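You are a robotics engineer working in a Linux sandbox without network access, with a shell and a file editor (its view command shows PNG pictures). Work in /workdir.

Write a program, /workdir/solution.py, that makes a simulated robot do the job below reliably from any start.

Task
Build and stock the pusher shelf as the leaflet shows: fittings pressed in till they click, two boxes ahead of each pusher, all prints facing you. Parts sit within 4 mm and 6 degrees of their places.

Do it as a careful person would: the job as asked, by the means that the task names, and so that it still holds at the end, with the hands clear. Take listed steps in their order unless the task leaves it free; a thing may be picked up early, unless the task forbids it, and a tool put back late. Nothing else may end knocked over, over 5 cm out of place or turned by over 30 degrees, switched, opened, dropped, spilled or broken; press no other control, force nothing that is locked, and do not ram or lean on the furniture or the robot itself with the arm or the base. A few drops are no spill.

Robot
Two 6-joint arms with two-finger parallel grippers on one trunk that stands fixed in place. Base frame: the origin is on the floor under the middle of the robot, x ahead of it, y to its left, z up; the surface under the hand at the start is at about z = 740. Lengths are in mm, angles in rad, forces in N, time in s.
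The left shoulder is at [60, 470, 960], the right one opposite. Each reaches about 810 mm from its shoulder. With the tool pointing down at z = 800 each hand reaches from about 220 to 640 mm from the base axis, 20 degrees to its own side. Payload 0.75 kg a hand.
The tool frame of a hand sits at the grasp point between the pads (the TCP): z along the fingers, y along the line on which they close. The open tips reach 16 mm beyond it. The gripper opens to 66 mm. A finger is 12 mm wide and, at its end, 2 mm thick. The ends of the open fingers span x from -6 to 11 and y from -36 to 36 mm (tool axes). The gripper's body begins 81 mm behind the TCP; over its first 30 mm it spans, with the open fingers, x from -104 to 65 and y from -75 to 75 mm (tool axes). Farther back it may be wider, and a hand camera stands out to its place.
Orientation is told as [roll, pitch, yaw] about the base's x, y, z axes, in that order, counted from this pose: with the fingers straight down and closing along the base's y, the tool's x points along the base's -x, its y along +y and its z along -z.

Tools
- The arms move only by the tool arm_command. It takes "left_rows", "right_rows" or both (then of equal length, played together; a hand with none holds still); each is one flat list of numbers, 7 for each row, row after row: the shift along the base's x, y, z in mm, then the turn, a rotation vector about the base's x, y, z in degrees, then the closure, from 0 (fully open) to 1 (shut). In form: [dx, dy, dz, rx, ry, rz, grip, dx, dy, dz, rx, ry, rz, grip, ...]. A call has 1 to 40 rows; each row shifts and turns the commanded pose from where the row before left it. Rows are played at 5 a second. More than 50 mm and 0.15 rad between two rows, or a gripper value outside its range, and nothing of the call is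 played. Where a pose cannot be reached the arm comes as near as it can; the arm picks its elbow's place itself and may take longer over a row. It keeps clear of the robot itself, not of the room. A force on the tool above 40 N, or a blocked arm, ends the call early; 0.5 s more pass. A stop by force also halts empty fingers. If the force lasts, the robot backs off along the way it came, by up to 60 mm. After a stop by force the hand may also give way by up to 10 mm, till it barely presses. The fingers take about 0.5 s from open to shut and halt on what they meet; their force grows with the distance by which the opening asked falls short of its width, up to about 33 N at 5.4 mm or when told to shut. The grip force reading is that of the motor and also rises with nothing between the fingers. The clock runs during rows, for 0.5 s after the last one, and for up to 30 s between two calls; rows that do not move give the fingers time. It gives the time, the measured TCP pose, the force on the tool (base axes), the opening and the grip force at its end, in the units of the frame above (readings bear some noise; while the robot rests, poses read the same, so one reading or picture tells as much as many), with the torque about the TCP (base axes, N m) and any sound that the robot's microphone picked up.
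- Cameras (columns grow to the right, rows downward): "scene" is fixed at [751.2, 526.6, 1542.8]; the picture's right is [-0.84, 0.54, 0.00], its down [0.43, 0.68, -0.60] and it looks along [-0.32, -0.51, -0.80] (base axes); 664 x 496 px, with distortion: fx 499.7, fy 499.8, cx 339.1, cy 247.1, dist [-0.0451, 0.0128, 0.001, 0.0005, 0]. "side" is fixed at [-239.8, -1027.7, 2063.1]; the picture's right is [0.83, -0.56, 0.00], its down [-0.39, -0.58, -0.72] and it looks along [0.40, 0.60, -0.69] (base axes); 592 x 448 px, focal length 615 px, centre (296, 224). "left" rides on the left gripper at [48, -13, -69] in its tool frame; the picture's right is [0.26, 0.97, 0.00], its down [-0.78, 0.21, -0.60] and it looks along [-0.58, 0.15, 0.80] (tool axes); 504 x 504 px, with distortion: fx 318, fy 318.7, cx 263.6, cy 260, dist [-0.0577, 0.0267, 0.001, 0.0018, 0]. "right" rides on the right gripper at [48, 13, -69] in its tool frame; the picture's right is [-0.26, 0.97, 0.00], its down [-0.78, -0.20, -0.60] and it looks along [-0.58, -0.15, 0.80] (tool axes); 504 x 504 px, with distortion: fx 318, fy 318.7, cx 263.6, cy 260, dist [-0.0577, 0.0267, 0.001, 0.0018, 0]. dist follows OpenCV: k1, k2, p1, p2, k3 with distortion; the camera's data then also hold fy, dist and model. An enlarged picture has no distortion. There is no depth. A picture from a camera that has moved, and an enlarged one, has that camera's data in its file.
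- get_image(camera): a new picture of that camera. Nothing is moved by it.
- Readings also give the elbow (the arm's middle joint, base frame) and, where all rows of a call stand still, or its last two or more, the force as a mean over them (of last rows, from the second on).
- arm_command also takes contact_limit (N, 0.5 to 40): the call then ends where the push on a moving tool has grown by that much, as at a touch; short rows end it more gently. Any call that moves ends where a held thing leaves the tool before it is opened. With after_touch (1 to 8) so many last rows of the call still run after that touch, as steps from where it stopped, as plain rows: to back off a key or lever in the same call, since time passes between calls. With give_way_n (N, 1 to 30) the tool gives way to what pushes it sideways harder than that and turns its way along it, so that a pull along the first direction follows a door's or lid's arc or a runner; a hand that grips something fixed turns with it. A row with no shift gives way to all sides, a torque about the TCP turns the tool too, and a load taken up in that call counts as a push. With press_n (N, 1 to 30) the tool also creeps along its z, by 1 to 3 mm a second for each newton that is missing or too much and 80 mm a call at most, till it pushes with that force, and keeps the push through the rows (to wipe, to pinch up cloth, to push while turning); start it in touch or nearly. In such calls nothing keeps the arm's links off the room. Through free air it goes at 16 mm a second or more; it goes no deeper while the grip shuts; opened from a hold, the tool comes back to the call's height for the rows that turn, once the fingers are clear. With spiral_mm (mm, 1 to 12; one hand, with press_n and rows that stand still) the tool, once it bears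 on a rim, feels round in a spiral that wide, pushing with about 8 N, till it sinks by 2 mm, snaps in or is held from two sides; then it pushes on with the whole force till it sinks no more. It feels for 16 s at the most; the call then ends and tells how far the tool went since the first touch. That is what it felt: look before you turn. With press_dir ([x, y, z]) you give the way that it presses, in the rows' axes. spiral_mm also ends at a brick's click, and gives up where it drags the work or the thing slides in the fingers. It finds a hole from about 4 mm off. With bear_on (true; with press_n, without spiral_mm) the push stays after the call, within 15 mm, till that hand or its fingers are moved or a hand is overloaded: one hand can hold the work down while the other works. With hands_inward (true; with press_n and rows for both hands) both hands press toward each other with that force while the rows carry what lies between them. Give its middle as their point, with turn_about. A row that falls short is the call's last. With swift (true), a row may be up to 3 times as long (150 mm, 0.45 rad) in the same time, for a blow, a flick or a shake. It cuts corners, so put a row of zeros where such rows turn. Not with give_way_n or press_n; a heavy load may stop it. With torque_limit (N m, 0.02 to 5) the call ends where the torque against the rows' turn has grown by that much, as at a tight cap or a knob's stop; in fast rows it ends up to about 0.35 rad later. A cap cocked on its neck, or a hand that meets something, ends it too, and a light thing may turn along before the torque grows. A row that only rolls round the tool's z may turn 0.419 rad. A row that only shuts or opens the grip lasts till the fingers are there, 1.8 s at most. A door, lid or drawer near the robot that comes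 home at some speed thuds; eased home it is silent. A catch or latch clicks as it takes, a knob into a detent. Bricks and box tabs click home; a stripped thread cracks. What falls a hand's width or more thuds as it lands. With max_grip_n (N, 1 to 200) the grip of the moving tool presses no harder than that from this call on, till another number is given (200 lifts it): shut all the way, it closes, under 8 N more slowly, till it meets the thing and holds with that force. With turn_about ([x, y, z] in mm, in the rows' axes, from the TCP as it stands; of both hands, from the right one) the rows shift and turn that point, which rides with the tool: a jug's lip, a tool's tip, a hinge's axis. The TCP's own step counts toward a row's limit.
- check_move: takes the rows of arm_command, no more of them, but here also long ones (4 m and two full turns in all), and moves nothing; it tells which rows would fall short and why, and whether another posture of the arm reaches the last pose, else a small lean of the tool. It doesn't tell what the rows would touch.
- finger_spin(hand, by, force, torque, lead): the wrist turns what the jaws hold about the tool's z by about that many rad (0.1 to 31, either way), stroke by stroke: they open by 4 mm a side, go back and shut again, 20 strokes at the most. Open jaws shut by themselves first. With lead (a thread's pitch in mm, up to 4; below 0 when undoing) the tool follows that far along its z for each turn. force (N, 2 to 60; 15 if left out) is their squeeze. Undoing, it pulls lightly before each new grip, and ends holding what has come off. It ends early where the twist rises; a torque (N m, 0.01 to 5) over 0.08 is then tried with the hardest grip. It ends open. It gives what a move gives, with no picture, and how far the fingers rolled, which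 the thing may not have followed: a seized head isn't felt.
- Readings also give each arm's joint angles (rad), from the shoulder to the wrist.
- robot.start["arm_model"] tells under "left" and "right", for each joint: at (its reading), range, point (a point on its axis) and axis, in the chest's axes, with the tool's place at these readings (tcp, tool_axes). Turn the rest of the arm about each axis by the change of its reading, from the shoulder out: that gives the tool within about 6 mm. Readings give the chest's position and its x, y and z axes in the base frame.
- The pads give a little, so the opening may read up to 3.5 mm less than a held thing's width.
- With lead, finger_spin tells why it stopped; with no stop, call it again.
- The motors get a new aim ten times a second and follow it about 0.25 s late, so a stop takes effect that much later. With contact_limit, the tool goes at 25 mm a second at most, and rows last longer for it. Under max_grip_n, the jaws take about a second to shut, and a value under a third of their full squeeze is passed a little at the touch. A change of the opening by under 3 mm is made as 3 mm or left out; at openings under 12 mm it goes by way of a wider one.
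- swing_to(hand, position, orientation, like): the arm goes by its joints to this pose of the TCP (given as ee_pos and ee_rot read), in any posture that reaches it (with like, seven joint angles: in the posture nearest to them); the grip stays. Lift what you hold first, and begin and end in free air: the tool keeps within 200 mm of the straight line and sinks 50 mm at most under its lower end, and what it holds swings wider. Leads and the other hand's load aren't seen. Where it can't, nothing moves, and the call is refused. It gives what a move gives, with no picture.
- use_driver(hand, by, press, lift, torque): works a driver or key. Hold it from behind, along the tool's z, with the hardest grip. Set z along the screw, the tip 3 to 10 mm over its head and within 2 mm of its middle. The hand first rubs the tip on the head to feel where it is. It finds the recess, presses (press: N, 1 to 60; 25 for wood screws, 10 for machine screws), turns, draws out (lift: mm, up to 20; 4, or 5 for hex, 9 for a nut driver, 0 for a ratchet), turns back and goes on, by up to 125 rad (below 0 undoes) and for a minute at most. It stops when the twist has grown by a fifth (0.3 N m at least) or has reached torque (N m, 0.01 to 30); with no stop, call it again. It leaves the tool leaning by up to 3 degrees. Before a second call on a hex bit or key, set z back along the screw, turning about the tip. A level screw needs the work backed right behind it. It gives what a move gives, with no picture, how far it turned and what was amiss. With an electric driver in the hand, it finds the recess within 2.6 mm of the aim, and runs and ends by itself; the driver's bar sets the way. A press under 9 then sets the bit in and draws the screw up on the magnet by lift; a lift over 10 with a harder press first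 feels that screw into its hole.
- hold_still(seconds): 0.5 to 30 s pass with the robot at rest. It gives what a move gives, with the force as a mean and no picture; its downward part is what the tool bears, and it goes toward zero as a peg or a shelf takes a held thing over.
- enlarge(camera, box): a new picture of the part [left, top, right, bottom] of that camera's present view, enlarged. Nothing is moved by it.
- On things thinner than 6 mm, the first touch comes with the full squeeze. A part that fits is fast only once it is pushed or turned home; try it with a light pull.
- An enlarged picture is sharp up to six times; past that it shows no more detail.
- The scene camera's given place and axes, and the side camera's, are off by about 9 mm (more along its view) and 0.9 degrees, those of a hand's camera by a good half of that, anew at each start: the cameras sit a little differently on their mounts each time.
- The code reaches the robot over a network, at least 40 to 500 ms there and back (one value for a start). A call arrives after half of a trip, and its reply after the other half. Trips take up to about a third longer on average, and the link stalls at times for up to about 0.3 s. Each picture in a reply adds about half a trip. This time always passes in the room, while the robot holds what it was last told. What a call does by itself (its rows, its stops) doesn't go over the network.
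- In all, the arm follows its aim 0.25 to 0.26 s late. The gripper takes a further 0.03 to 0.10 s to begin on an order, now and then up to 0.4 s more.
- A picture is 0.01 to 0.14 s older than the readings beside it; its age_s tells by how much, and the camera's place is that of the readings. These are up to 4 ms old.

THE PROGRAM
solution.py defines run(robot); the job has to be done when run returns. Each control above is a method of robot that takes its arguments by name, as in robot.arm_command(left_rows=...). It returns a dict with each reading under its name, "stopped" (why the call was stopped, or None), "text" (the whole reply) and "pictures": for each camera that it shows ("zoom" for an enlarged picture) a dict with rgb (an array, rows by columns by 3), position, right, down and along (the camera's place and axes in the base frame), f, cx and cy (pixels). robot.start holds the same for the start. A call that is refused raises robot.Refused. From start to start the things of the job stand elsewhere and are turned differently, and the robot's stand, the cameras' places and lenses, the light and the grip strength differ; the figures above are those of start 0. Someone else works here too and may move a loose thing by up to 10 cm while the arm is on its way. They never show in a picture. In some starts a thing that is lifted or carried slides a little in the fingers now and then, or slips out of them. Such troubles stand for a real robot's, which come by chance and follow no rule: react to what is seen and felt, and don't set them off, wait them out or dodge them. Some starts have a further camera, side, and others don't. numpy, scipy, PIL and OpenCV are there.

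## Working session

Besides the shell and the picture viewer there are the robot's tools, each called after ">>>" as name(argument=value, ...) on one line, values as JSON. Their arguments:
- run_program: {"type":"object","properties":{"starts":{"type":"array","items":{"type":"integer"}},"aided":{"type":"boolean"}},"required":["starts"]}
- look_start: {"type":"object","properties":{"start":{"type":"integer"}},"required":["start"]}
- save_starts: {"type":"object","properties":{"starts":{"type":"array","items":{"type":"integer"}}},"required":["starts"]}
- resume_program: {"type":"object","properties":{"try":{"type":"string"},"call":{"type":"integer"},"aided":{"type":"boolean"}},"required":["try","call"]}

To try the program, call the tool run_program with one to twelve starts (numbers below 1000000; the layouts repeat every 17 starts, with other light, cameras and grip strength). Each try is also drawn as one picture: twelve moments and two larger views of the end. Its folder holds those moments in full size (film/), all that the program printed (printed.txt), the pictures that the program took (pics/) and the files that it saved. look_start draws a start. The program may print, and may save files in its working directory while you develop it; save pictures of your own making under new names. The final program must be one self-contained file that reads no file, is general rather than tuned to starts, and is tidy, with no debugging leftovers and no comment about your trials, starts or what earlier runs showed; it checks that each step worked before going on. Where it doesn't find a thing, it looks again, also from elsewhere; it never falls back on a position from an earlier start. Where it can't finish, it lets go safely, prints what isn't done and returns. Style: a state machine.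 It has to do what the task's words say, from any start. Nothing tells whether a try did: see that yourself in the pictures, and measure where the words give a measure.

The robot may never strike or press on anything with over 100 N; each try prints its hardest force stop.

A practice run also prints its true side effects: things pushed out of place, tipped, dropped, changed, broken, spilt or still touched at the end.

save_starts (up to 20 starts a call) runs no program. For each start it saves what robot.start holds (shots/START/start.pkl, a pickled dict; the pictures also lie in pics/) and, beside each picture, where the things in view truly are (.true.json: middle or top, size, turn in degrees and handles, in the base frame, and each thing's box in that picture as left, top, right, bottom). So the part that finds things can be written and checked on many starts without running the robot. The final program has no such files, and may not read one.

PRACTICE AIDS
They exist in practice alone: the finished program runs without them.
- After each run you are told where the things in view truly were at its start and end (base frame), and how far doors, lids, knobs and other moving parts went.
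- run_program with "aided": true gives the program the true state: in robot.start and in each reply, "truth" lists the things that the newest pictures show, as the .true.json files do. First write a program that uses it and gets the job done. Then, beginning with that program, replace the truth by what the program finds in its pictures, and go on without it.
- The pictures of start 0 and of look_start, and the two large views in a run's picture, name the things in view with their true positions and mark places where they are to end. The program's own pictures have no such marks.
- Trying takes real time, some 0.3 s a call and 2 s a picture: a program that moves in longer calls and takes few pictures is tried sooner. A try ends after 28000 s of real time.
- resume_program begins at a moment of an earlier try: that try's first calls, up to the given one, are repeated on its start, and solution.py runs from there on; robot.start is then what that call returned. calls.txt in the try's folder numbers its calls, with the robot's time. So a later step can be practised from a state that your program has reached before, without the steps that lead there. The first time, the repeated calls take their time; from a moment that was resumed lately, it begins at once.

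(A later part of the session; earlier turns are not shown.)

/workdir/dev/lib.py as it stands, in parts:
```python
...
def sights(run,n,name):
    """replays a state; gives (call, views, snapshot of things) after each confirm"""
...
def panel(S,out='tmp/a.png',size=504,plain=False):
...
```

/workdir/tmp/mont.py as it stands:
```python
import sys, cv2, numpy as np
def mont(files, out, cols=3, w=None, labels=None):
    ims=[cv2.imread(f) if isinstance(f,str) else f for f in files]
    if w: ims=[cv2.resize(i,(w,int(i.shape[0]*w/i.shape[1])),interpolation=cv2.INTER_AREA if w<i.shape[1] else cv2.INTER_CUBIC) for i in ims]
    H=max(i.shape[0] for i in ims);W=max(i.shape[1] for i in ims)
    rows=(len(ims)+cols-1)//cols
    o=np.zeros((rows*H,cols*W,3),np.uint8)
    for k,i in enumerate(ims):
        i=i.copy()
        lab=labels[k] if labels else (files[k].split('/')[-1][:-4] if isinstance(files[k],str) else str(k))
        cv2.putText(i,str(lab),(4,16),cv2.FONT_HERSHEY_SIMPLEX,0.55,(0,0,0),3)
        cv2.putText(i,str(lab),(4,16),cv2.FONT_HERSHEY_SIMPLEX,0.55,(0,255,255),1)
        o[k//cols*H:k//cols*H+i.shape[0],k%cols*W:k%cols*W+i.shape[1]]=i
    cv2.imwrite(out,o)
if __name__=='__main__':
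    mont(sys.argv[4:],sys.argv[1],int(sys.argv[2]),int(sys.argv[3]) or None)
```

```bash
cd /workdir && cat src/b_shapes.py; cat dev/lib.py; cat dev/brief.py; cat dev/log.py; cat build.py
```

```text
# ------------------------------------------------------------------------------------------------ blocks

class Blocks:
    """Rectangular blocks: the poses of their middles, their half sizes and their looks."""

    def __init__(self, poses, halves, looks):
        self.poses, self.halves, self.looks = poses, halves, looks

    def __add__(self, other):
        return Blocks(np.concatenate([self.poses, other.poses], -3), np.concatenate([self.halves, other.halves]),
                      np.concatenate([self.looks, other.looks]))

    def __getitem__(self, chosen):
        return Blocks(self.poses[..., chosen, :, :], self.halves[chosen], self.looks[chosen])

    def at(self, pose):
        return Blocks(pose[..., None, :, :] @ self.poses, self.halves, self.looks)

    def grown(self, margin):
        return Blocks(self.poses, self.halves + margin, self.looks)

    def corners(self):
        signs = np.array(list(itertools.product((-1, 1), repeat=3)))
        return apply(self.poses[:, None], signs * self.halves[:, None])

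    def gap(self, others, limit):
        """For each pose in the stack, the least distance to the other blocks (at most the limit)."""
        stack = self.poses.shape[:-3]
        mine = self.poses.reshape((int(np.prod(stack)),) + self.poses.shape[-3:])
        reach, span = (abs(poses[..., :3, :3]) @ halves[..., None] for poses, halves in
                       ((mine, self.halves), (others.poses, others.halves)))
        near = True
        for axis in (X, Y, Z):
            near = near & (abs(mine[..., axis, 3:] - others.poses[:, axis, 3]) < reach[..., axis, :] + span[:, axis, 0] + limit)
        case, i, j = np.nonzero(near)
        relative = invert(mine[case, i]) @ others.poses[j]
        axes = np.swapaxes(relative[:, :3, :3], 1, 2)
        crossed = np.cross(np.eye(3)[:, None], axes[:, None]).reshape(-1, 9, 3)
        tests = np.concatenate([np.broadcast_to(np.eye(3), axes.shape), axes, unit(crossed)], 1)
        apart = (abs(tests @ relative[:, :3, 3:]) - abs(tests) @ self.halves[i, :, None]
                 - abs(tests @ relative[:, :3, :3]) @ others.halves[j, :, None])[..., 0]
        gaps = np.full(len(mine), float(limit))
        np.minimum.at(gaps, case, np.where(norm(tests) > 0.5, apart, -np.inf).max(1))
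        return gaps.reshape(stack)

    def trace(self, eye, rays):
        """For each ray from the eye, the distance to the first opaque block and the colour seen."""
        rotations = self.poses[:, :3, :3]
        origins = ((eye - self.poses[:, :3, 3])[:, None] @ rotations)
        slopes = 1 / (rays @ rotations + 1e-12)
        middle, half = -origins * slopes, self.halves[:, None] * abs(slopes)
        entries = middle - half
        depths = entries.max(-1)
        depths[(depths > (middle + half).min(-1)) | (depths < 0)] = 1e5
        opacity = self.looks[:, 3:]
        block, ray = np.where(opacity == 1, depths, 2e5).argmin(0), np.arange(len(rays))
        face = entries[block, ray].argmax(-1)
        normals = -rotations[block, :, face] * np.sign(slopes[block, ray, face])[:, None]
        colours = self.looks[block, :3] * (0.68 + normals @ [0.02, 0.01, 0.32])[:, None]
        for clear in np.flatnonzero(opacity < 1):
            colours += (depths[clear] < depths[block, ray])[:, None] * opacity[clear] * (self.looks[clear, :3] - colours)
        return depths[block, ray], colours


def blocks(look, *extents):
    """Blocks of one look (red, green and blue beside the table's grey, and opacity) from x, y and z ranges."""
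    ranges = np.array(extents, float).reshape(-1, 3, 2)
    return Blocks(make_pose(np.eye(3), ranges.mean(-1)), np.diff(ranges)[..., 0] / 2, np.tile(look, (len(ranges), 1)))


def join(parts):
    return sum(parts, NOTHING)


BLACK, GREY, WHITE = (0.31, 0.29, 0.27, 1), (1.1, 1.08, 1.08, 1), (1.4, 1.38, 1.36, 1)
CLEAR, CREAM, WOOD, YELLOW = (0.62, 0.74, 0.73, 0.3), (1.27, 1.2, 1.12, 1), (1.32, 1.07, 0.77, 1), (1.5, 1.3, 0.3, 1)
BOX_LOOKS = {"teal": (0.5, 1.03, 1.01, 1), "purple": (0.9, 0.63, 1.11, 1), "orange": (1.5, 0.92, 0.5, 1)}
NOTHING = blocks(BLACK)
TABLE_TOP = blocks((0.93, 0.93, 0.93, 1), (0, 2000, -2000, 2000, TABLE - 100, TABLE))
ROBOT_PLATE = blocks(BLACK, (-200, 190, -800, 800, TABLE, 840))


# ------------------------------------------------------------------------------------------------- robot

FINGER = join([blocks(BLACK, (-1.4 - 0.36 * end, 8.2 + 0.28 * end, y, y + 2, -end / np.cos(slant), -start / np.cos(slant)))
               .at(shift(y=-y, z=TIP[Z]) @ turn(X, slant))
               for start, end in ((0, 10), (10, 26), (26, 48)) for y, slant in ((0, 4 * DEG), (-2, 25 * DEG))])
FINGER += blocks(BLACK, (-23, 30, 4, 25, -80, -32))
HAND = blocks(BLACK, (-24, 34, -75, 75, -112, -79), (42, 74, -40, 40, -100, -55), (-108, -20, -32, 32, -150, -95),
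              (-36, 50, -48, 48, -215, -100))
LIMBS = (blocks(BLACK, (-35, 80, -35, 35, 0, 335)), blocks(BLACK, (-32, 32, -40, 40, -35, 320)))


def fingers(opening):
    """Both fingers in the tool frame."""
    finger = FINGER.at(shift(y=max(opening, 0) / 2))
    return finger + finger.at(np.diag([1.0, -1.0, 1.0, 1.0]))


def arm_blocks(side, joints, opening):
    upper, fore, _, tool = link_poses(side, joints)
    return (fingers(opening) + HAND).at(tool) + LIMBS[0].at(upper) + LIMBS[1].at(fore)


# ------------------------------------------------------------------------------------------------ things

TRACK_X, DIVIDER_X = (-70.2, -14.1, 42.0), (-98.2, -42.1, 14.0, 70.0)
DECK_TOP, POCKET_FLOOR, POCKET_Y = 16.0, 11.0, 8.1


def deck_blocks():
    edges = sorted([x + side * 15.65 for x in TRACK_X for side in (-1, 1)]
                   + [x + side * 7.55 for x in DIVIDER_X for side in (-1, 1)] + [-114, 114])
    ribs = [(left, right, -62.8, 79, 11, 16) for left, right in zip(edges[::2], edges[1::2])]
    return blocks(BLACK, *ribs, (-114, 114, -88.5, 88.5, 0, 5), (-114, 114, -66.9, 88.5, 5, 11),
                  (-114, 114, 79, 88.5, 11, 16), (-114, 114, -66.9, -62.8, 11, 16),
                  (-105, 77, -78.8, -71.5, 5, 16), (-114, 114, -88.5, -82.6, 5, 16), (-114, -105, -82.6, -66.9, 5, 16),
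                  (77, 90.5, -82.6, -66.9, 5, 16), (105.5, 114, -82.6, -66.9, 5, 16),
                  (90.5, 105.5, -82.6, -79.8, 5, 16), (90.5, 105.5, -69.2, -66.9, 5, 16))


class Shape:
    """What a kind of thing looks like, what room it takes and how it can lie on the table."""

    def __init__(self, parts, hue, tips=(), hull=None, slides=None):
        self.parts, self.hue, self.hull = parts, hue, hull or parts
        self.rests = [self.grounded(tip) for tip in (np.eye(4), *tips)]
        axes, signs = np.eye(3), np.array(list(itertools.product((-1, 1), repeat=2)))
        self.length = axes[parts.halves[0].argmax()]
        self.slides = np.array([(0, 0, 0), *(slides or (-13 * self.length, 13 * self.length))])
        across = np.array([a * axes[(k + 1) % 3] + b * axes[(k + 2) % 3] for k in range(3) for a, b in signs])
        along = np.repeat(axes, 4, 0)
        self.ends = [apply(parts.poses[:, None], (across + side * along) * parts.halves[:, None]).reshape(-1, 3)
                     for side in (-1, 1)]

    def grounded(self, tip):
        """The shape tipped, with its middle over the origin and its lowest point on the table."""
        corners = self.hull.at(tip).corners().reshape(-1, 3)
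        middle = (corners.min(0) + corners.max(0)) / 2 * (not np.allclose(tip, np.eye(4)))
        return shift(-middle[X], -middle[Y], -corners[:, Z].min()) @ tip

    def pieces(self, length):
        """The edges of the blocks, cut into pieces of about this length."""
        start, end = self.ends
        counts = np.round(norm(end - start) / length + 0.1).astype(int)
        edge = np.repeat(np.arange(len(counts)), counts)
        index = np.arange(len(edge)) - (np.cumsum(counts) - counts)[edge]
        step = (end - start)[edge] / counts[edge, None]
        return start[edge] + index[:, None] * step, start[edge] + (index[:, None] + 1) * step


def tipped(axis, *angles):
    return [turn(axis, angle * DEG) for angle in angles]


SHAPES = {
    "deck": Shape(deck_blocks(), "dark", hull=blocks(BLACK, (-114, 114, -88.5, 88.5, 0, DECK_TOP)),
                  slides=[(x, 0, 0) for x in (-28, -14, 14, 28)] + [(0, -13, 0), (0, 13, 0)]),
    "slab": Shape(blocks(BLACK, (-114, 114, -88.5, 88.5, 0, DECK_TOP)), "dark"),
    "leaflet": Shape(blocks(WHITE, (-210, 210, 0, 2, 0, 305)).at(turn(X, -32 * DEG)), "pale"),
    "stand": Shape(blocks(WOOD, (-130, 130, -35, 35, 0, 15)), "wood"),
    "track": Shape(blocks(GREY, (-15, 15, -70, 70, 0, 9), (-15, 15, 62, 70, 9, 21))
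                   + blocks(WHITE, (-13, 13, -67, -63.5, 9, 61.5), (-13, 13, -63.5, -43.5, 9, 13.5),
                            (-6, 6, -58, -48, 13.5, 26))
                   + blocks(CREAM, (-4, 4, -43.5, 62, 9, 9.4)), "pale", tipped(Y, 90, -90)),
    "divider": Shape(blocks(WHITE, (-7, 7, -70, 70, 0, 5)) + blocks(CLEAR, (-1.2, 1.2, -70, 70, 5, 44)), "pale",
                     tipped(Y, 98.4)),
    "fence": Shape(blocks(CLEAR, (-90, 90, -2, 2, 0, 55)), "pale", tipped(X, 90)),
    "strip": Shape(blocks(WHITE, (-90, 90, -1.5, 1.5, 0, 36)), "pale", tipped(X, 90, -90)),
    "flag": Shape(blocks(GREY, (-7, 7, -5, 5, 0, 26)) + blocks(YELLOW, (-19.5, 19.5, -1, 1, 26, 86)), "yellow",
                  tipped(X, 93.5, -93.5)),
    **{hue: Shape(blocks(look, (-24, 24, -14, 14, 0, 82)), hue, tipped(X, 90, -90) + tipped(Y, 90, -90))
       for hue, look in BOX_LOOKS.items()},
}


class Thing:
    """A thing on the table, in a hand, or in a seat on a base: the stand or the deck."""

    def __init__(self, kind, pose):
        self.kind, self.shape, self.pose = kind, SHAPES[kind], pose
        self.base = self.seat = None
        self.moves = 0

    def put_on(self, base, seat):
        """From now on the thing goes along with the deck or the stand."""
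        self.base, self.seat, self.pose = base, seat, base.pose @ seat

    @property
    def parts(self):
        return self.shape.parts.at(self.pose)

    @property
    def hull(self):
        return self.shape.hull.at(self.pose)

    @property
    def middle(self):
        return self.hull.corners().mean((0, 1))

    def outline(self, view, scene):
        """The pieces of its edges that the view shows, and the step in colour to expect across each."""
        eye = view.pose[:3, 3]
        distance = norm(self.middle - eye)
        start, end = self.shape.pieces(np.clip(12 * distance / view.focal[0], 3, 14))
        first, last = apply(self.pose, start) - eye, apply(self.pose, end) - eye
        middle = (first + last) / 2
        shown = view.shows(first + eye) & view.shows(last + eye) & (norm(np.cross(unit(first), unit(last))) * view.focal[0] > 2)
        if not shown.any():
            return start[shown], end[shown], start[shown]
        aside, middle = 0.35 * unit(np.cross(last, first))[shown], middle[shown]
        offsets = scene.poses[:, :3, 3] - eye
        in_the_way = norm(np.cross(offsets[:, None], unit(middle))).min(1) < norm(scene.halves) + 1
        depths, colours = scene[in_the_way].trace(eye, unit(np.concatenate([middle - aside, middle + aside])))
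        depths, colours = depths.reshape(2, -1), colours.reshape(2, -1, 3)
        step = (colours[1] - colours[0]) / colours.mean((0, 2))[:, None]
        seen = (depths.min(0) > norm(middle) - 2.5) & ((norm(step) > 0.005) | (abs(depths[1] - depths[0]) > 3))
        return start[shown][seen], end[shown][seen], step[seen]


# -------------------------------------------------------------------------------------------------- grips

Grip = namedtuple("Grip", "pose width opening merit")
DOWN = (0, 0, -1)


def pinches(across, width, tips, toward=DOWN, play=16, merit=0.0, flush=False):
    """Grips that close along an axis of a thing, with the fingertips at these places, at several leans.

    In a flush grip it is the lower corner of the tips that keeps its depth as the tool leans.
    """
    poses, merits = [], []
    for (*tip, worth), lean, flip in itertools.product(tips, np.arange(-45, 46, 7.5) * DEG, (1, -1)):
        closing = flip * np.eye(3)[across]
        place = np.array(tip) - flush * 4.8 * abs(np.sin(lean)) * np.array(toward)
        poses.append(make_pose(np.column_stack([np.cross(closing, toward), closing, toward]), place)
                     @ turn(Y, lean) @ shift(*-TIP))
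        merits.append(merit + worth - flush * 4 * abs(lean))
    return Grip(np.array(poses), width, min(width + play, FULL_OPENING), np.array(merits))


def from_both_faces(across, width, face, depth, tips, **options):
    """Flush grips for a thing that lies on either of two opposite faces."""
    return [pinches(across, width, [np.array(tip) + side * depth * np.eye(4)[face] for tip in tips],
                    tuple(side * np.eye(3)[face]), flush=True, **options) for side in (1, -1)]


def along_x(z, *places):
    return [(x, 0, z, -abs(x) / 14) for x in places]


def along_y(z, *places):
    return [(0, y, z, -abs(y) / 14) for y in places]


GRIPS = {
    "deck": [pinches(across, width, [(x, y, 11.8, -np.hypot(x, y) / 12) for x in xs for y in ys], play=11, flush=True)
             for across, width, xs, ys in ((X, 41, TRACK_X, (-40, -20, 0, 25, 50)), (X, 36.5, [95.8], (-20, 5, 30)),
                                           (X, 8.2, [-109.9], (-20, 5, 30)), (Y, 25.7, TRACK_X, [-75.6]), (Y, 9.5, TRACK_X, [83.8]))],
    "track": [pinches(X, 30, along_y(4.5, -15, 0, 15, 30), flush=True), pinches(Y, 3.5, [(0, -65.2, 47, 0)], merit=-8),
              *from_both_faces(Y, 3.5, X, 0, [(0, -65.2, 40, -8)])],
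    "divider": [pinches(X, 2.4, along_y(30, -50, -25, -12, 0, 12, 25, 50)),
                *from_both_faces(Z, 44, X, 7.5, along_y(22, -50, -35, 0, 35, 50))],
    "fence": [pinches(Y, 4, along_x(41, -80, -56, 0, 56, 80)),
              *from_both_faces(Z, 55, Y, 2.5, along_x(27.5, -65, -40, 0, 40, 65))],
    "strip": [pinches(Y, 3, along_x(27, -75, -50, -25, 0, 25, 50, 75), play=13),
              *from_both_faces(Z, 36, Y, 2, along_x(18, -65, -40, 0, 40, 65))],
    "flag": [pinches(Y, 10, [(0, 0, 15, 0)], flush=True), pinches(Y, 2, [(0, 0, 70, 0)], merit=-4),
             *from_both_faces(X, 14, Y, 3, [(0, 0, 8, 0)])],
    **dict.fromkeys(BOX_LOOKS, [pinches(Y, 28, [(0, 0, 65, 0)], flush=True), pinches(X, 48, [(0, 0, 60, 0)], merit=-2),
                                *from_both_faces(X, 48, Y, 2, [(0, 0, z, -2) for z in (18, 41, 64)]),
                                *from_both_faces(Y, 28, X, -4, [(0, 0, z, -2) for z in (18, 41, 64)])]),
}


# -------------------------------------------------------------------------------------------- the leaflet

Step = namedtuple("Step", "stage name kind seat")
LANES = ("left", "middle", "right")
STEPS = [
    *(Step(1, f"{lane} track", "track", shift(x, POCKET_Y, POCKET_FLOOR)) for lane, x in zip(LANES, TRACK_X)),
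    *(Step(2, f"divider {n}", "divider", shift(x, POCKET_Y, POCKET_FLOOR)) for n, x in enumerate(DIVIDER_X, 1)),
< truncated lines 285-348 >
...'eye':'teal','neck':'purple','hand':'orange'}
def true_thing(t):
    kind=[v for k,v in KIND.items() if k in t['name']][0];c=t['centre'];R=turn(Z,t['yaw']*DEG)
    if kind=='divider' and t['tilt']>45: P=shift(*c)@R@turn(Y,98.4*DEG)@shift(z=-22)
    elif kind=='track': P=shift(c[0],c[1],t['foot_top_z'][0])@R
    else: P=shift(*c)@R@shift(z=-t['size'][2]/2)
    return Thing(kind,P)
def overlay(v,things,k=1,around=(),mask=False):
    im=cv2.resize(bgr(v.image),None,fx=k,fy=k,interpolation=cv2.INTER_CUBIC)
    if mask:
        m=cv2.resize(v.free,None,fx=k,fy=k,interpolation=cv2.INTER_NEAREST);cs,_=cv2.findContours(m,cv2.RETR_LIST,cv2.CHAIN_APPROX_SIMPLE);cv2.drawContours(im,cs,-1,(255,0,255),1)
    scene=join([t.parts for t in (*things,*around)])+TABLE_TOP+v.others
    for t in things:
        a,b,st=t.outline(v,scene)
        for a,b,s in zip(v.project(apply(t.pose,a)),v.project(apply(t.pose,b)),norm(st)):
            a,b=(a+.5)*k-.5,(b+.5)*k-.5
            cv2.line(im,tuple(((a*.8+b*.2)*16).astype(int)),tuple(((b*.8+a*.2)*16).astype(int)),(0,255,0) if s>.4 else (0,0,255),1,cv2.LINE_AA,4)
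    return im
def load_survey():
    O=pickle.load(open('/workdir/tmp/survey.pkl','rb'));R={}
    for st,(V,D) in O.items():
        L=[]
        for d in V:
            v=View.__new__(View);v.__dict__.update(d);v.image=v.image.astype(np.float32);L.append(v)
        R[st]=(L,D)
    return R
def centre(t): return t.hull.corners().mean((0,1))
def err(t,T):
    c=[u for u in T if u.kind==t.kind]
    if not c: return None
    u=min(c,key=lambda u:norm(centre(u)-centre(t)));d=difference(u.pose,t.pose);a=norm(d[3:])
    if t.kind in BOX_LOOKS or t.kind in('divider','fence'): a=min(a,norm(difference(u.pose@turn(Z,np.pi),t.pose)[3:]))
    return centre(t)-centre(u),a/DEG
def crop(v,t,around=(),k=3,size=300,plain=False):
    im=overlay(v,[] if plain else [t],k,around);p=v.project(t.hull.corners().reshape(-1,3));c=(p.min(0)+p.max(0))/2*k;r=(p.max(0)-p.min(0)).max()/2*k+16
    return cv2.resize(cv2.getRectSubPix(im,(int(2*r),int(2*r)),tuple(map(float,c))),(size,size),interpolation=cv2.INTER_AREA)
def align(K,T):
    """moves the true things into the frame of the found ones"""
    A=[];B=[]
    for k in K:
        c=[u for u in T if u.kind==k.kind]
        if c:
            u=min(c,key=lambda u:norm(centre(u)-centre(k)))
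            if norm(centre(u)-centre(k))<25: A.append(centre(u)[:2]);B.append(centre(k)[:2])
    A,B=np.array(A),np.array(B);a,b=A-A.mean(0),B-B.mean(0);th=np.arctan2((a[:,0]*b[:,1]-a[:,1]*b[:,0]).sum(),(a*b).sum())
    G=shift(*B.mean(0))@turn(Z,th)@shift(*-A.mean(0))
    for t in T: t.pose=G@t.pose
    return G
COL={'teal':(160,160,0),'purple':(200,0,130),'orange':(0,130,255),'deck':(0,0,0),'track':(100,100,100),'divider':(255,120,0),'fence':(0,160,0),'strip':(0,0,255),'stand':(0,160,220),'flag':(0,200,200),'leaflet':(180,180,180)}
def top(things,k=0.36,extra=()):
    im=np.full((int(700*k),int(1100*k),3),255,np.uint8);px=lambda P:np.c_[(550-P[:,1])*k,(880-P[:,0])*k].astype(np.int32)
    for h in SHOULDER: cv2.circle(im,tuple(map(int,px(SHOULDER[h][None])[0])),int(600*k),(220,220,220),1)
    for B,c in [(t.hull,COL[t.kind]) for t in things]+[(b,(0,0,255)) for b in extra]:
        for C in B.corners(): cv2.polylines(im,[cv2.convexHull(px(C))],True,c,1,cv2.LINE_AA)
    for t in things:
        if t.kind=='deck': cv2.polylines(im,[px(apply(t.pose,[(-114,-85,0),(114,-85,0)]))],True,(0,0,0),2,cv2.LINE_AA)
    cv2.rectangle(im,(0,0),(im.shape[1]-1,im.shape[0]-1),(0,0,0))
    return im
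exec(open('/workdir/dev/log.py').read().replace('def run(robot)','def dev_run(robot)'))
class Replayer:
    """plays the logged replies back, from a call number on"""
    Refused=ZeroDivisionError
    def __init__(s,run,n=None):
        s.C=calls(run);s.n0=s.C[0][1].get('n',0);s.n=s.n0 if n is None else n;s.start=first_start(run);s.t=0
    def readings(s):
        rd={}
        for c in s.C[:s.n-s.n0+1]: rd.update(c[2])
        return rd
    def __getattr__(s,name):
        def f(**kw):
            s.n+=1
            if s.n-s.n0>=len(s.C): raise StopIteration
            c=s.C[s.n-s.n0]
            if c[0]!=name: raise StopIteration(f'diverged at {s.n}: {name} vs {c[0]}')
            return c[2]
        return f
def job_at(run,n,name=None):
    """job as it was at the start of the last state begun at or before call n; returns job, state"""
    S=[s for s in states(run) if s[0]<=n and (name is None or s[1]==name)][-1];R=Replayer(run,S[0]);job=Job(R);job.link.readings.update(R.readings());_loads(job,S[2]);_LOG[1]=R
    return job,getattr(job,S[1])
def load_sv(st):
    V,K=pickle.load(open(f'/workdir/tmp/sv{st}.pkl','rb'));L=[]
    for d in V:
        v=View.__new__(View);v.__dict__.update(d);v.image=v.image.astype(np.float32);v.others=NOTHING;L.append(v)
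    return L,[Thing(*k) for k in K]

def upto(run,n,name=None,nth=1):
    """replays the state that holds call n up to the nth measure made at or after call n; returns job, views, freedoms, reaches"""
    job,st=job_at(run,n-1,name);inner=job.eyes.measure;box=[]
    def measure(views,fr,reaches,*a):
        if job.link.robot.n>=n:
            box.append((views,fr,reaches))
            if len(box)==nth: raise StopIteration
        return inner(views,fr,reaches,*a)
    job.eyes.measure=measure
    try: st()
    except StopIteration as e:
        if not box: print('stopped early',e,job.link.robot.n)
    del job.eyes.measure
    return (job,*box[-1])
def show(job,views,things=None,k=1,out='tmp/a.png'):
    things=things or [t for t in job.world.things if t.kind!='leaflet']
    cv2.imwrite('/workdir/'+out,np.hstack([overlay(v,things,k,[t for t in job.world.things if t not in things]) for v in views]))
def film(run,a,b,size=250,cols=5,out='tmp/a.png',step=1):
    C=calls(run);n0=C[0][1].get('n',0);ims=[]
    for i in range(a,min(b+1,n0+len(C))):
        for k,p in C[i-n0][2].get('pictures',{}).items():
            im=cv2.resize(bgr(p['rgb']),(size,size),interpolation=cv2.INTER_AREA);cv2.putText(im,str(i),(3,14),0,.5,(0,0,255),1);ims.append(im)
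    ims=ims[::step];ims+=[ims[0]*0]*(-len(ims)%cols);cv2.imwrite('/workdir/'+out,np.vstack([np.hstack(ims[i:i+cols]) for i in range(0,len(ims),cols)]))
def sights(run,n,name):
    """replays a state; gives (call, views, snapshot of things) after each confirm"""
    job,st=job_at(run,n,name);inner=job.eyes.confirm;out=[]
    def confirm(views,*things,**k):
        try: inner(views,*things,**k)
        finally: out.append((job.link.robot.n,[copy.copy(v) for v in views],[copy.copy(t) for t in job.world.things],[job.world.things.index(t) for t in things]))
    job.eyes.confirm=confirm
    try: st()
    except (Trouble,StopIteration) as e: print('ended',e)
    return out
def panel(S,out='tmp/a.png',size=504,plain=False):
    rows=[]
    for n,views,things,idx in S:
        t=things[idx[-1]];row=[]
        for v in views:
            for shown in ([[]] if plain else [])+[[t]]:
                im=cv2.resize(overlay(v,shown,1,[u for u in things if u is not t]),(size,size),interpolation=cv2.INTER_AREA);cv2.putText(im,str(n),(3,14),0,.5,(0,0,255),1);row.append(im)
        rows.append(np.hstack(row))
    cv2.imwrite('/workdir/'+out,np.vstack(rows))
import sys,re
# brief.py RUN [from call] [to call] [level]
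import glob
d=sorted(glob.glob(f'/workdir/runs/*{sys.argv[1]}'))[-1];a=int(sys.argv[2]) if len(sys.argv)>2 else 0;b=int(sys.argv[3]) if len(sys.argv)>3 else 1e9;lv=int(sys.argv[4]) if len(sys.argv)>4 else 0
n=0;out=''
sq=lambda s:re.sub(r'\[ ','[',re.sub(r' +',' ',s.strip())).replace('-0. ','0 ').replace('. ',' ').replace('.]',']').replace(' ]',']')
for l in open(d+'/log.txt'):
    m=re.match(r'\[(\d+) t=|.*? (\d+) (measure|home_in|push|ease|take)',l)
    if m: n=int(m.group(1) or m.group(2))
    if not a<=n<=b: continue
    if l[0]=='[':
        w=l.split()
        if w[2] in('choose','step_done'): continue
        out+=('\n'+sq(re.sub(r'at \[.*?\] legs ','',l)).replace("'",'') if w[2]=='reach' else '\n'*(lv>0)+' %s:%s'%(w[0][1:],w[2]))
    elif 'TROUBLE in sight' in l: pass
    elif 'TROUBLE' in l: out+=' !!'+sq(l)[11:70]
    elif 'heard' in l: out+=' '+l.split()[-1].upper()
    elif l.startswith(('END','Trace','  File')) or 'Error' in l: out+='\n'+l.strip()
    elif lv>=1:
        if 'sight' in l: out+=' S'+sq(l)[6:]
        elif ' home_in' in l: out+=' h'+l.split()[2]+(sq(l[l.index('['):]) if lv>1 else '')
        elif ' push' in l: out+=' P%.0f@%.1f'%(float(l.split(']')[0].split()[-1]),float(l.replace(']','').split()[-1])-740)
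        elif ' take' in l: out+=' '+sq(l)
        elif lv>=2 and 'measure' in l: out+='\n   '+sq(l)[:200]
print(out)


import pickle as _pickle, time as _time, traceback as _tb, io as _io, base64 as _b64, sys as _sys
np.set_printoptions(suppress=True, precision=1, linewidth=200)
class _P(_pickle.Pickler):
    def persistent_id(s, o):
        if isinstance(o, type) and globals().get(o.__name__) is o and o.__name__ not in ('Counter',): return 'c:' + o.__name__
        if isinstance(o, Link): return 'link'
        if isinstance(o, Shape): return 's:' + [k for k, v in SHAPES.items() if v is o][0]
def _dumps(job):
    f = _io.BytesIO(); _P(f).dump(dict(job.__dict__, clicks=job.link.clicks)); return f.getvalue()
def _loads(job, data):
    class U(_pickle.Unpickler):
        def persistent_load(s, i): return job.link if i == 'link' else globals()[i[2:]] if i[0] == 'c' else SHAPES[i[2:]]
    job.__dict__.update(U(_io.BytesIO(data)).load()); job.link.clicks = job.__dict__.pop('clicks')
class _Logger:
    def __init__(s, robot, n=0):
        s.r = robot; s.start = robot.start; s.Refused = robot.Refused; s.n = n; s.f = open('calls.pkl', 'wb'); s.t = 0
        s.put(('start', {'n': n}, robot.start))
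    def put(s, item):
        name, kw, r = item; r = dict(r)
        if 'pictures' in r:
            r['pictures'] = {k: dict(p, rgb=cv2.imencode('.png', p['rgb'])[1]) for k, p in r['pictures'].items() if name in ('start', 'get_image', 'enlarge')}
        _pickle.dump((name, kw, r), s.f); s.f.flush()
    def __getattr__(s, name):
        def f(**kw):
            r = getattr(s.r, name)(**kw); s.n += 1; s.put((name, kw, r)); s.t = r.get('time', s.t)
            if r.get('heard'): _say('      heard', r['heard'])
            return r
        return f
_LOG = [None, None]
def _say(*a, **k):
    if _LOG[0]: print(*a, **k, file=_LOG[0], flush=True)
def _wrap(cls, name, before=None, after=None):
    inner = getattr(cls, name)
    def f(s, *a, **kw):
        t = _time.process_time(); b = before and before(s, *a, **kw)
        try: r = inner(s, *a, **kw)
        except Trouble as e:
            if cls is Job: _say('  TROUBLE in', name, e)
            raise
        if after: after(s, r, b, _time.process_time() - t, *a, **kw)
        return r
    f.__name__ = name; setattr(cls, name, f)
def _n(): return getattr(_LOG[1], 'n', 0)
def _state(name):
    def before(job):
        p = job.plan; d = ''
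        if name == 'reach': d = '%s %s score %.0f at %s legs %s' % (p.thing.kind, p.step and p.step.name, p.score, p.thing.middle, [(l.side, l.grip.width, round(float(np.arccos(-l.grip.pose[2, 2].clip(-1, 1)) / DEG))) for l in p.legs])
        _say('[%d t=%.0f] %s %s' % (_n(), getattr(_LOG[1], 't', 0), name, d))
        if isinstance(_LOG[1], _Logger):
            with open('states.pkl', 'ab') as f: _pickle.dump((_n(), name, _dumps(job)), f)
    def after(job, r, b, t):
        if name == 'survey':
            for th in job.world.things: _say('    ', th.kind, th.middle, round(yaw_of(th.pose) / DEG), 'UNREAD' * (th in job.unread))
            _say('     offsets', [a.offsets / DEG for a in job.arms.values()], 'cpu %.0f' % t)
    _wrap(Job, name, before, after)
for _s in 'calibrate survey choose reach pick drag slide_deck hand_over set_down insert fit_in stock press_home step_done search recover read_box inspect report park'.split():
    if hasattr(Job, _s): _state(_s)
def _m0(e, views, fr, reaches, steady=None):
    return {t: t.pose for t in fr}
def _m1(e, r, b, t, views, fr, reaches, steady=None):
    first = next(iter(fr)); held = [a for a in e.arms.values() if a.load]
    d = difference(b[first], first.pose)
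    if reaches is FAR: return _say('      try %d' % (100 * r[first]), d[:3], end='')
    _say('    %d measure %s d=%s' % (_n(), ' '.join('%s%d' % (k.kind[:2], 100 * v) for k, v in r.items()), d * [1, 1, 1, 57, 57, 57]), 'drift', *[((e.arms[v.side].offsets - e.arms[v.side].usual_offsets) * 1e3).round().astype(int) for v in views],
         *['hand %s' % (difference(np.eye(4), shift(*-TIP) @ a.load.pose @ a.load.grip.pose @ shift(*TIP)) * [1, 1, 1, 57, 57, 57]) for a in held], '%.1fs' % t)
_wrap(Eyes, 'measure', _m0, _m1)
_wrap(Job, 'sight', None, lambda j, r, b, t, th, *a, **k: _say('      sight', difference(j.plan.legs[-1].target, r) * [1, 1, 1, 57, 57, 57]))
_wrap(Arm, 'home_in', lambda s, *a, **k: _n(), lambda s, r, b, t, *a, **k: _say('    %d home_in %d moves left %s' % (_n(), _n() - b, r)))
_wrap(Arm, 'push', None, lambda s, r, b, t, *a, **k: _say('    %d push F %s tip %s' % (_n(), s.reading('contact_force'), apply(s.tool, TIP))))
_wrap(Arm, 'ease', None, lambda s, r, b, t, *a, **k: _say('    %d ease F %s tip %s' % (_n(), s.reading('contact_force'), apply(s.tool, TIP))))
_wrap(Arm, 'take', None, lambda s, r, b, t, *a, **k: _say('    %d take width %.1f tip %s' % (_n(), s.width, apply(s.tool, TIP))))
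_RESUME = None
_STOP = None
def run(robot):
    _LOG[0] = open('log.txt', 'w'); _LOG[1] = _Logger(robot, _RESUME[0] if _RESUME else 0)
    job = Job(_LOG[1]); state = None
    if _STOP: _STOP(job)
    if _RESUME:
        job.link.readings.update(_RESUME[4]); _LOG[1].start = _RESUME[3]; job.link.readings.update(robot.start)
        _loads(job, _RESUME[2]); state = getattr(job, _RESUME[1])
    try: job.run(state)
    except Exception: _say(_tb.format_exc()); print(_tb.format_exc()[-600:])
    _say('END', _n(), _LOG[1].t)
#!/usr/bin/env python3
"""build.py final | dev [extra.py] | resume RUN CALL [extra.py]"""
import sys,glob,pickle,base64,zlib
src=''.join(open(f).read() for f in sorted(glob.glob('/workdir/src/*.py')));a=sys.argv[1:]
if a[0]!='final':
    src+=open('/workdir/dev/log.py').read()
    if a[0]=='resume':
        exec(open('/workdir/dev/lib.py').read());run=rundir(a[1]);n=int(a[2]);C=calls(run);n0=C[0][1].get('n',0)
        S=[s for s in states(run) if s[0]==n];S=S[0] if len(a)<4 or a[3].endswith('.py') else [s for s in S if s[1]==a[3]][0]
        rd={}
        for c in C[:n-n0+1]: rd.update({k:v for k,v in c[2].items() if k!='pictures'})
        start=first_start(run);start={'pictures':{k:dict(p,rgb=np.zeros(p['rgb'].shape,np.uint8)) for k,p in start['pictures'].items()}}
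        src+='\nimport zlib as _z\n_RESUME=_pickle.loads(_z.decompress(_b64.b64decode(%r)))\n'%base64.b64encode(zlib.compress(pickle.dumps((*S,start,rd))))
        print('resume',run,S[:2])
    if a[-1].endswith('.py'): src+='\n'+open(a[-1]).read()
open('/workdir/solution.py','w').write(src)
```

```bash
cd /workdir && tail -32 src/b_shapes.py; head -30 dev/lib.py | cut -c1-260; cat dev/ed.py; cat tmp/x.py; ls runs | tail -20
```

```text
    **dict.fromkeys(BOX_LOOKS, [pinches(Y, 28, [(0, 0, 65, 0)], flush=True), pinches(X, 48, [(0, 0, 60, 0)], merit=-2),
                                *from_both_faces(X, 48, Y, 2, [(0, 0, z, -2) for z in (18, 41, 64)]),
                                *from_both_faces(Y, 28, X, -4, [(0, 0, z, -2) for z in (18, 41, 64)])]),
}


# -------------------------------------------------------------------------------------------- the leaflet

Step = namedtuple("Step", "stage name kind seat")
LANES = ("left", "middle", "right")
STEPS = [
    *(Step(1, f"{lane} track", "track", shift(x, POCKET_Y, POCKET_FLOOR)) for lane, x in zip(LANES, TRACK_X)),
    *(Step(2, f"divider {n}", "divider", shift(x, POCKET_Y, POCKET_FLOOR)) for n, x in enumerate(DIVIDER_X, 1)),
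    Step(3, "fence", "fence", shift(-14, -69.2, 5)),
    *(Step(4 + 2 * lane + row, f"{('first', 'second')[row]} {hue} box", hue, shift(TRACK_X[lane], -53.2, 20.2))
      for lane, hue in enumerate(BOX_LOOKS) for row in (0, 1)),
    Step(10, "price strip", "strip", shift(-14, -80.7, 5.5)),
    Step(11, "flag", "flag", shift(98, -74.5, 6.5)),
]
IN_STAND = {"fence": shift(-30, 20, 4), "strip": shift(-30, -20, 6), "flag": shift(112, 0, 4)}
REVERSIBLE, CLICKING = ("divider",), ("track", "divider", "fence", "flag")


def way_in(step):
    """The part's poses on the deck, from where it waits to where it is let go."""
    if step.kind in BOX_LOOKS:
        second = step.name.startswith("second")
        return np.array([shift(step.seat[X, 3], y, z) for y, z in
                         ((-92 if second else -84, 66), (-48, 66), (-49, 39 if second else 21))])
    rise = {"track": 24, "strip": 60, "flag": 30}.get(step.kind, 52)
    lean = turn(X, 14 * DEG * (step.kind == "strip"))
    return np.array([shift(z=z) @ step.seat @ lean for z in (rise, DECK_TOP + 3 - step.seat[Z, 3], 0)])
import sys,pickle,glob,json,os,time
sys.path.insert(0,'/workdir/tmp')
from mont import mont
for _f in sorted(glob.glob('/workdir/src/*.py')): exec(compile(open(_f).read(),_f,'exec'))
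np.set_printoptions(suppress=True,precision=2,linewidth=170)
def rundir(run): return run if os.path.isdir(run) else sorted(glob.glob(f'/workdir/runs/*{run}')+glob.glob(f'/workdir/runs/{run}_*'))[-1]
def states(run):
    f=open(rundir(run)+'/states.pkl','rb');out=[]
    while True:
        try: out.append(pickle.load(f))
        except Exception: return out
def start_no(run): return int(rundir(run).split('start')[-1].split('_')[0])
def first_start(run):
    for d in sorted(glob.glob(f'/workdir/runs/*_start{start_no(run)}'))[::-1]:
        if os.path.exists(d+'/calls.pkl'):
            n,kw,r=pickle.load(open(d+'/calls.pkl','rb'))
            if not kw.get('n'):
                for p in r['pictures'].values(): p['rgb']=cv2.imdecode(p['rgb'],1)
                return r
class Pic(dict):
    def __getitem__(s,k):
        v=dict.__getitem__(s,k)
        return cv2.imdecode(v,1) if k=='rgb' and v.ndim<3 else v
def calls(run):
    run=rundir(run)
    f=open(run+'/calls.pkl','rb');out=[]
    while True:
        try: n,kw,r=pickle.load(f)
        except Exception: return out
        if 'pictures' in r: r['pictures']={k:Pic(p) for k,p in r['pictures'].items()}
def sub(f,a,b,end=None):
    import glob
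    f=glob.glob('/workdir/src/'+f+'*')[0] if len(f)==1 else f
    s=open(f).read()
    if end: i=s.index(a);a=s[i:s.index(end,i+1)]
    assert s.count(a)==1,(f,a[:60],s.count(a));open(f,'w').write(s.replace(a,b))
def _STOP(job):
    global way_in, CLICKING
    job.TROUBLES=7
    p=job.link.readings['left_ee_pos']
    if not any(norm(np.array(p)-q)<1 for q in ([329.0,129.4,1038.9],[331.8,120.0,1018.7])): return
    job.TROUBLES=2
    CLICKING=CLICKING+('strip',)
    def way_in(step):
        return np.array([shift(z=z) @ step.seat for z in (40, DECK_TOP + 3 - step.seat[Z, 3], 0)])
    old=Job.choose
    def choose(self):
        self.todo=[s for s in self.todo if s.kind in('strip',)]
        return old(self)
    Job.choose=choose
    press=Arm.press
    Arm.press=lambda s,limit,point=TIP: press(s,38,point)
041_start0
041_start2
041_start4
041_start6
042_start0
042_start2
042_start4
043_start0
044_start0
044_start13
044_start4
044_start6
045_start0
045_start1
045_start13
045_start2
045_start3
045_start4
045_start6
045_start9
```

```bash
cd /workdir && python3 dev/brief.py 045_start6 | tail -12 | cut -c1-1500; echo; python3 dev/brief.py 045_start2 | tail -14 | cut -c1-900
```

```text
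[552 t=1017] reach teal None score 25 [(left, 28, 8)] 559:pick 561:set_down
[569 t=1045] reach teal second teal box score 29 [(right, 28, 8)] 579:pick 581:insert 586:stock 607:press_home
[615 t=1118] reach purple first purple box score 35 [(right, 28, 0)] 625:pick 627:insert 631:stock
[648 t=1177] reach purple None score 29 [(left, 28, 0)] 656:pick 658:set_down
[665 t=1205] reach purple second purple box score 35 [(right, 28, 0)] 676:pick 678:insert 683:stock 700:press_home
[708 t=1276] reach orange first orange box score 35 [(right, 28, 0)] 717:pick 719:insert 723:stock
[742 t=1330] reach orange None score 29 [(left, 28, 0)] 750:pick 752:set_down
[760 t=1360] reach orange second orange box score 35 [(right, 28, 0)] 771:pick 773:insert 778:stock 791:press_home
[799 t=1426] reach strip price strip score 26 [(right, 3, 15)] 808:pick 810:insert 814:fit_in !!fit_in the price strip does not go in 842:recover 843:insert 847:fit_in !!fit_in the price strip does not go in 874:recover 875:insert 879:fit_in !!fit_in the price strip does not go in 903:recover 904:set_down
[914 t=1643] reach strip price strip score 27 [(right, 3, 15)] 921:pick 923:insert 927:fit_in !!fit_in the price strip does not go in 957:recover 958:insert !!insert the strip is not where it was 962:recover 962:insert 966:fit_in 993:press_home
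[1004 t=1808] reach flag flag score 29 [(right, 10, 0)] 1012:pick 1014:insert 1018:fit_in !!fit_in the flag does not go in 1044:recover 1045:set_down !!set_down the flag is not where it was 1048:recover 1049:set_down !!set_down the flag is not where it was 1051:recover 1051:set_down !!set_down the flag is not where it was 1053:recover 1053:set_down !!set_down the flag is not where it was 1055:report
END 1055 1905.1

[556 t=1136] reach divider divider 2 score 29 [(right, 2.4, 15)] 565:pick 567:insert 572:fit_in SNAP
[591 t=1207] reach fence fence score 34 [(right, 4, 0)] 600:pick 602:insert 606:fit_in SNAP
[634 t=1300] reach teal first teal box score 32 [(right, 28, 8)] 646:pick 648:insert 653:stock
[672 t=1374] reach teal None score 17 [(left, 48, 30)] 681:pick 683:set_down
[692 t=1416] reach teal second teal box score 30 [(right, 28, 8)] 702:pick 704:insert 709:stock 725:press_home
[733 t=1491] reach purple first purple box score 35 [(right, 28, 0)] 742:pick 744:insert 748:stock
[763 t=1547] reach purple None score 31 [(left, 28, 0)] 771:pick 773:set_down
[781 t=1579] reach purple second purple box score 35 [(right, 28, 0)] 791:pick 793:insert 798:stock 813:press_home
[821 t=1658] reach orange first orange box score 35 [(right, 28, 0)] 831:pick 833:insert 837:stock
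[849 t=1712] reach orange None score 31 [(left, 28, 0)] 856:pick 858:set_down
[865 t=1742] reach orange second orange box score 35 [(right, 28, 0)] 873:pick 875:insert 880:stock 901:press_home
[910 t=1828] reach strip price strip score 33 [(right, 3, 0)] 920:pick 922:insert 926:fit_in !!fit_in the price strip does not go in 947:recover 948:insert 952:fit_in !!fit_in the price strip does not go in 983:recover 984:insert 988:fit_in 1010:press_home
[1022 t=2078] reach flag flag score 27 [(right, 10, 0)] 1029:pick 1031:insert 1035:fit_in SNAP 1055:park 1057:report
END 1057 2155.8
```

```bash
cd /workdir && python3 dev/brief.py 045_start6 799 1045 1 | cut -c1-1200; python3 dev/brief.py 045_start2 910 1057 1 | cut -c1-1200; ls runs/045_start6 runs/045_start6/film start0/pics
```

```text
[799 t=1426] reach strip price strip score 26 [(right, 3, 15)] h1 h0
 808:pick 809 take width 1.8 tip [295.3 104.9 772.8]
 810:insert S[-2.6 0.2 142.1 14.7 -1.5 -1.2]
 814:fit_in h3 S[5.9 1 10.6 12.5 -0.3 1.3] h2 S[-0.2 -2.1 16.1 13.8 -2.1 -1.3] h1 S[0.8 -0.5 15.3 13.8 -1.6 -0.8] h3 S[-2.4 4.6 9.3 14.4 0.6 1.1] P15@43.2 S[-3.3 7.9 11.1 16.5 -0.4 -0.6] !!fit_in the price strip does not go in
 842:recover
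 843:insert S[3.9 -2.2 128.7 16.9 -0.7 1]
 847:fit_in h2 S[-4.4 -1.4 12.7 12.2 0.5 0.3] h1 S[0.5 -1.1 13.5 14.2 -0.8 -0.8] h3 S[0.8 -1 15.1 14.9 -1.7 -1] h0 S[-3 4.9 10.5 13.7 0.4 2.6] P5@39.3 P6@39.3 P9@39.0 P12@38.8 S[0.9 1.1 5.6 17 -0.5 -1.5] !!fit_in the price strip does not go in
 874:recover
 875:insert S[-2.9 4.6 143.7 17.3 0.9 0.3]
 879:fit_in h3 S[-1.2 -2 13.1 9.6 -0.3 1.1] h1 S[1.6 -0.7 13.7 13.2 -0.7 -0.5] h1 S[0.1 -1.7 15.3 13.9 -1.3 -1.1] h2 S[-3.2 5.2 11.1 15.8 0 1.9] P13@45.1 S[-7.7 7.1 11.3 18.1 -0.2 -0.9] !!fit_in the price strip does not go in
 903:recover
 904:set_down h2
[914 t=1643] reach strip price strip score 27 [(right, 3, 15)] h0 h0
 921:pick 922 take width 1.8 tip [292.4 97.5 772.1]
 923:insert S[4.5 5.2 140.9 17.4 2 -1.3]
 927:fit_in h1 S[2 -3.9 15.7 10.5 -3.5 1.4] h2 S[-1.2 -1.8 16.2 13.1 -1.2 -1.4] h2 S[-0.8 2.8 10.5 14.7 1.9 1.9] h2 P10@33.3 P13@32.6 S[3 -0.6 3.9 13.6 -1.7 -1.3] P10@33.9 P11@34.0 P20@33.5 S[5.1 -0.2 5 15.7 -2.2 -1.3] !!fit_in the price strip does not go in
 957:recover
 958:insert !!insert the strip is not where it was
 962:recover
 962:insert S[6.4 -0.1 131.3 10.3 3.3 1.6]
 966:fit_in h3 S[0 -0.9 10.7 11.7 4.4 -0.8] h3 S[0.2 -1.4 8.8 12.4 2 1] h2 S[1.9 -0.2 14.4 13.7 -2 -1.3] h0 P8@38.5 P12@37.7 S[1.4 -0.3 -0.3 13.8 0.6 -0.7]
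 993:press_home h0 P14@48.5 P17@48.5 P22@48.8 P28@48.6 P33@48.5
[1004 t=1808] reach flag flag score 29 [(right, 10, 0)] h0 h0
 1012:pick 1013 take width 8.8 tip [339 -41.6 760.9]
 1014:insert S[6 -4.5 110.1 -1.4 -3.7 -0.5]
 1018:fit_in h1 S[-4.5 -0.2 14.2 0.9 1.8 1.2] h3 S[-1.3 1.4 14.2 1.3 -0.5 -0.4] h3 S[-2.4 0.1 15.4 0.5 -1 0.1] P14@33.8 P19@33.8 P22@33.8 P28@33.8 S[-0.7 1.8 15.5 1.7 -1.1 0.6] !!fit_in the flag does not go in
 1044:recover
 1045:set_down

[910 t=1828] reach strip price strip score 33 [(right, 3, 0)] h1 h1
 920:pick 921 take width 1.8 tip [348.1 -48.5 772.9]
 922:insert S[9.1 0.9 138.8 17.8 1.4 -0.3]
 926:fit_in h1 S[-1 -1.3 13.4 10.6 0.5 0] h1 S[1.2 -0.1 12.6 13.3 -0.3 -0.3] h2 P10@34.3 P13@33.8 S[-2 3.5 6.1 15.2 1.5 -0.7] P16@32.4 S[0.1 4.8 5.5 18.9 1.2 -1.1] !!fit_in the price strip does not go in
 947:recover
 948:insert S[2.1 -8.9 134.9 19.9 0.5 0.3]
 952:fit_in h3 S[1.1 -5.7 1.7 11.6 2.2 -1.9] h3 S[-3.5 -5 12.4 11.5 0.4 -2.8] h3 S[4.6 4.2 16.9 11 -0.4 1.1] h3 S[-1.6 3.6 11.8 13.2 -0.2 2.5] P15@35.8 S[0.5 1.8 11.8 15.7 -0.5 2.1] !!fit_in the price strip does not go in
 983:recover
 984:insert S[5.2 -1.1 130.1 16.8 -1.2 -1]
 988:fit_in h2 S[-1.2 -2 14.1 10 0.4 1.2] h0 S[0.4 -1 12.8 13.6 -0.2 -0.1] h1 P16@27.0 S[-1.4 0.6 3.5 14.5 -0.1 0] P15@25.8 S[-0.8 -0.3 1.4 15.5 -0.4 -0.9]
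 1010:press_home h1 P13@48.5 P17@48.5 P21@48.3 P27@48.1 P34@47.8
[1022 t=2078] reach flag flag score 27 [(right, 10, 0)] h0 h0
 1029:pick 1030 take width 9.0 tip [346.3 -196.5 759.9]
 1031:insert S[1.7 0.1 106.9 0.2 0.5 -0.3]
 1035:fit_in h0 S[1.3 -0.6 13.1 -0.4 -0.4 0.1] h1 P24@29.1 P28@29.0 S[0 0 8 -1.2 0.6 -1.1] P7@20.5 P10@20.2 P14@19.9 P16@19.9 SNAP P19@19.1
 1055:park
 1057:report
END 1057 2155.8
runs/045_start6:
calls.pkl
calls.txt
film
film.png
log.txt
pics
printed.txt
solution.py
states.pkl

runs/045_start6/film:
00_0s.png
01_49s.png
02_101s.png
03_183s.png
04_291s.png
05_453s.png
06_694s.png
07_908s.png
08_1119s.png
09_1310s.png
10_1618s.png
11_1905s.png

start0/pics:
000_left.json
000_left.png
000_right.json
000_right.png
000_scene.json
000_scene.png
000_side.json
000_side.png
```

```bash
cd /workdir && export OMP_NUM_THREADS=1 OPENBLAS_NUM_THREADS=1 && python3 -c "
exec(open('/workdir/dev/lib.py').read())
S=sights('045_start6',815,'fit_in')
print([s[0] for s in S])
panel([S[0],S[-1]],size=400,plain=True)
"
```

```text
ended the price strip does not go in
[820, 825, 829, 837, 842]
```

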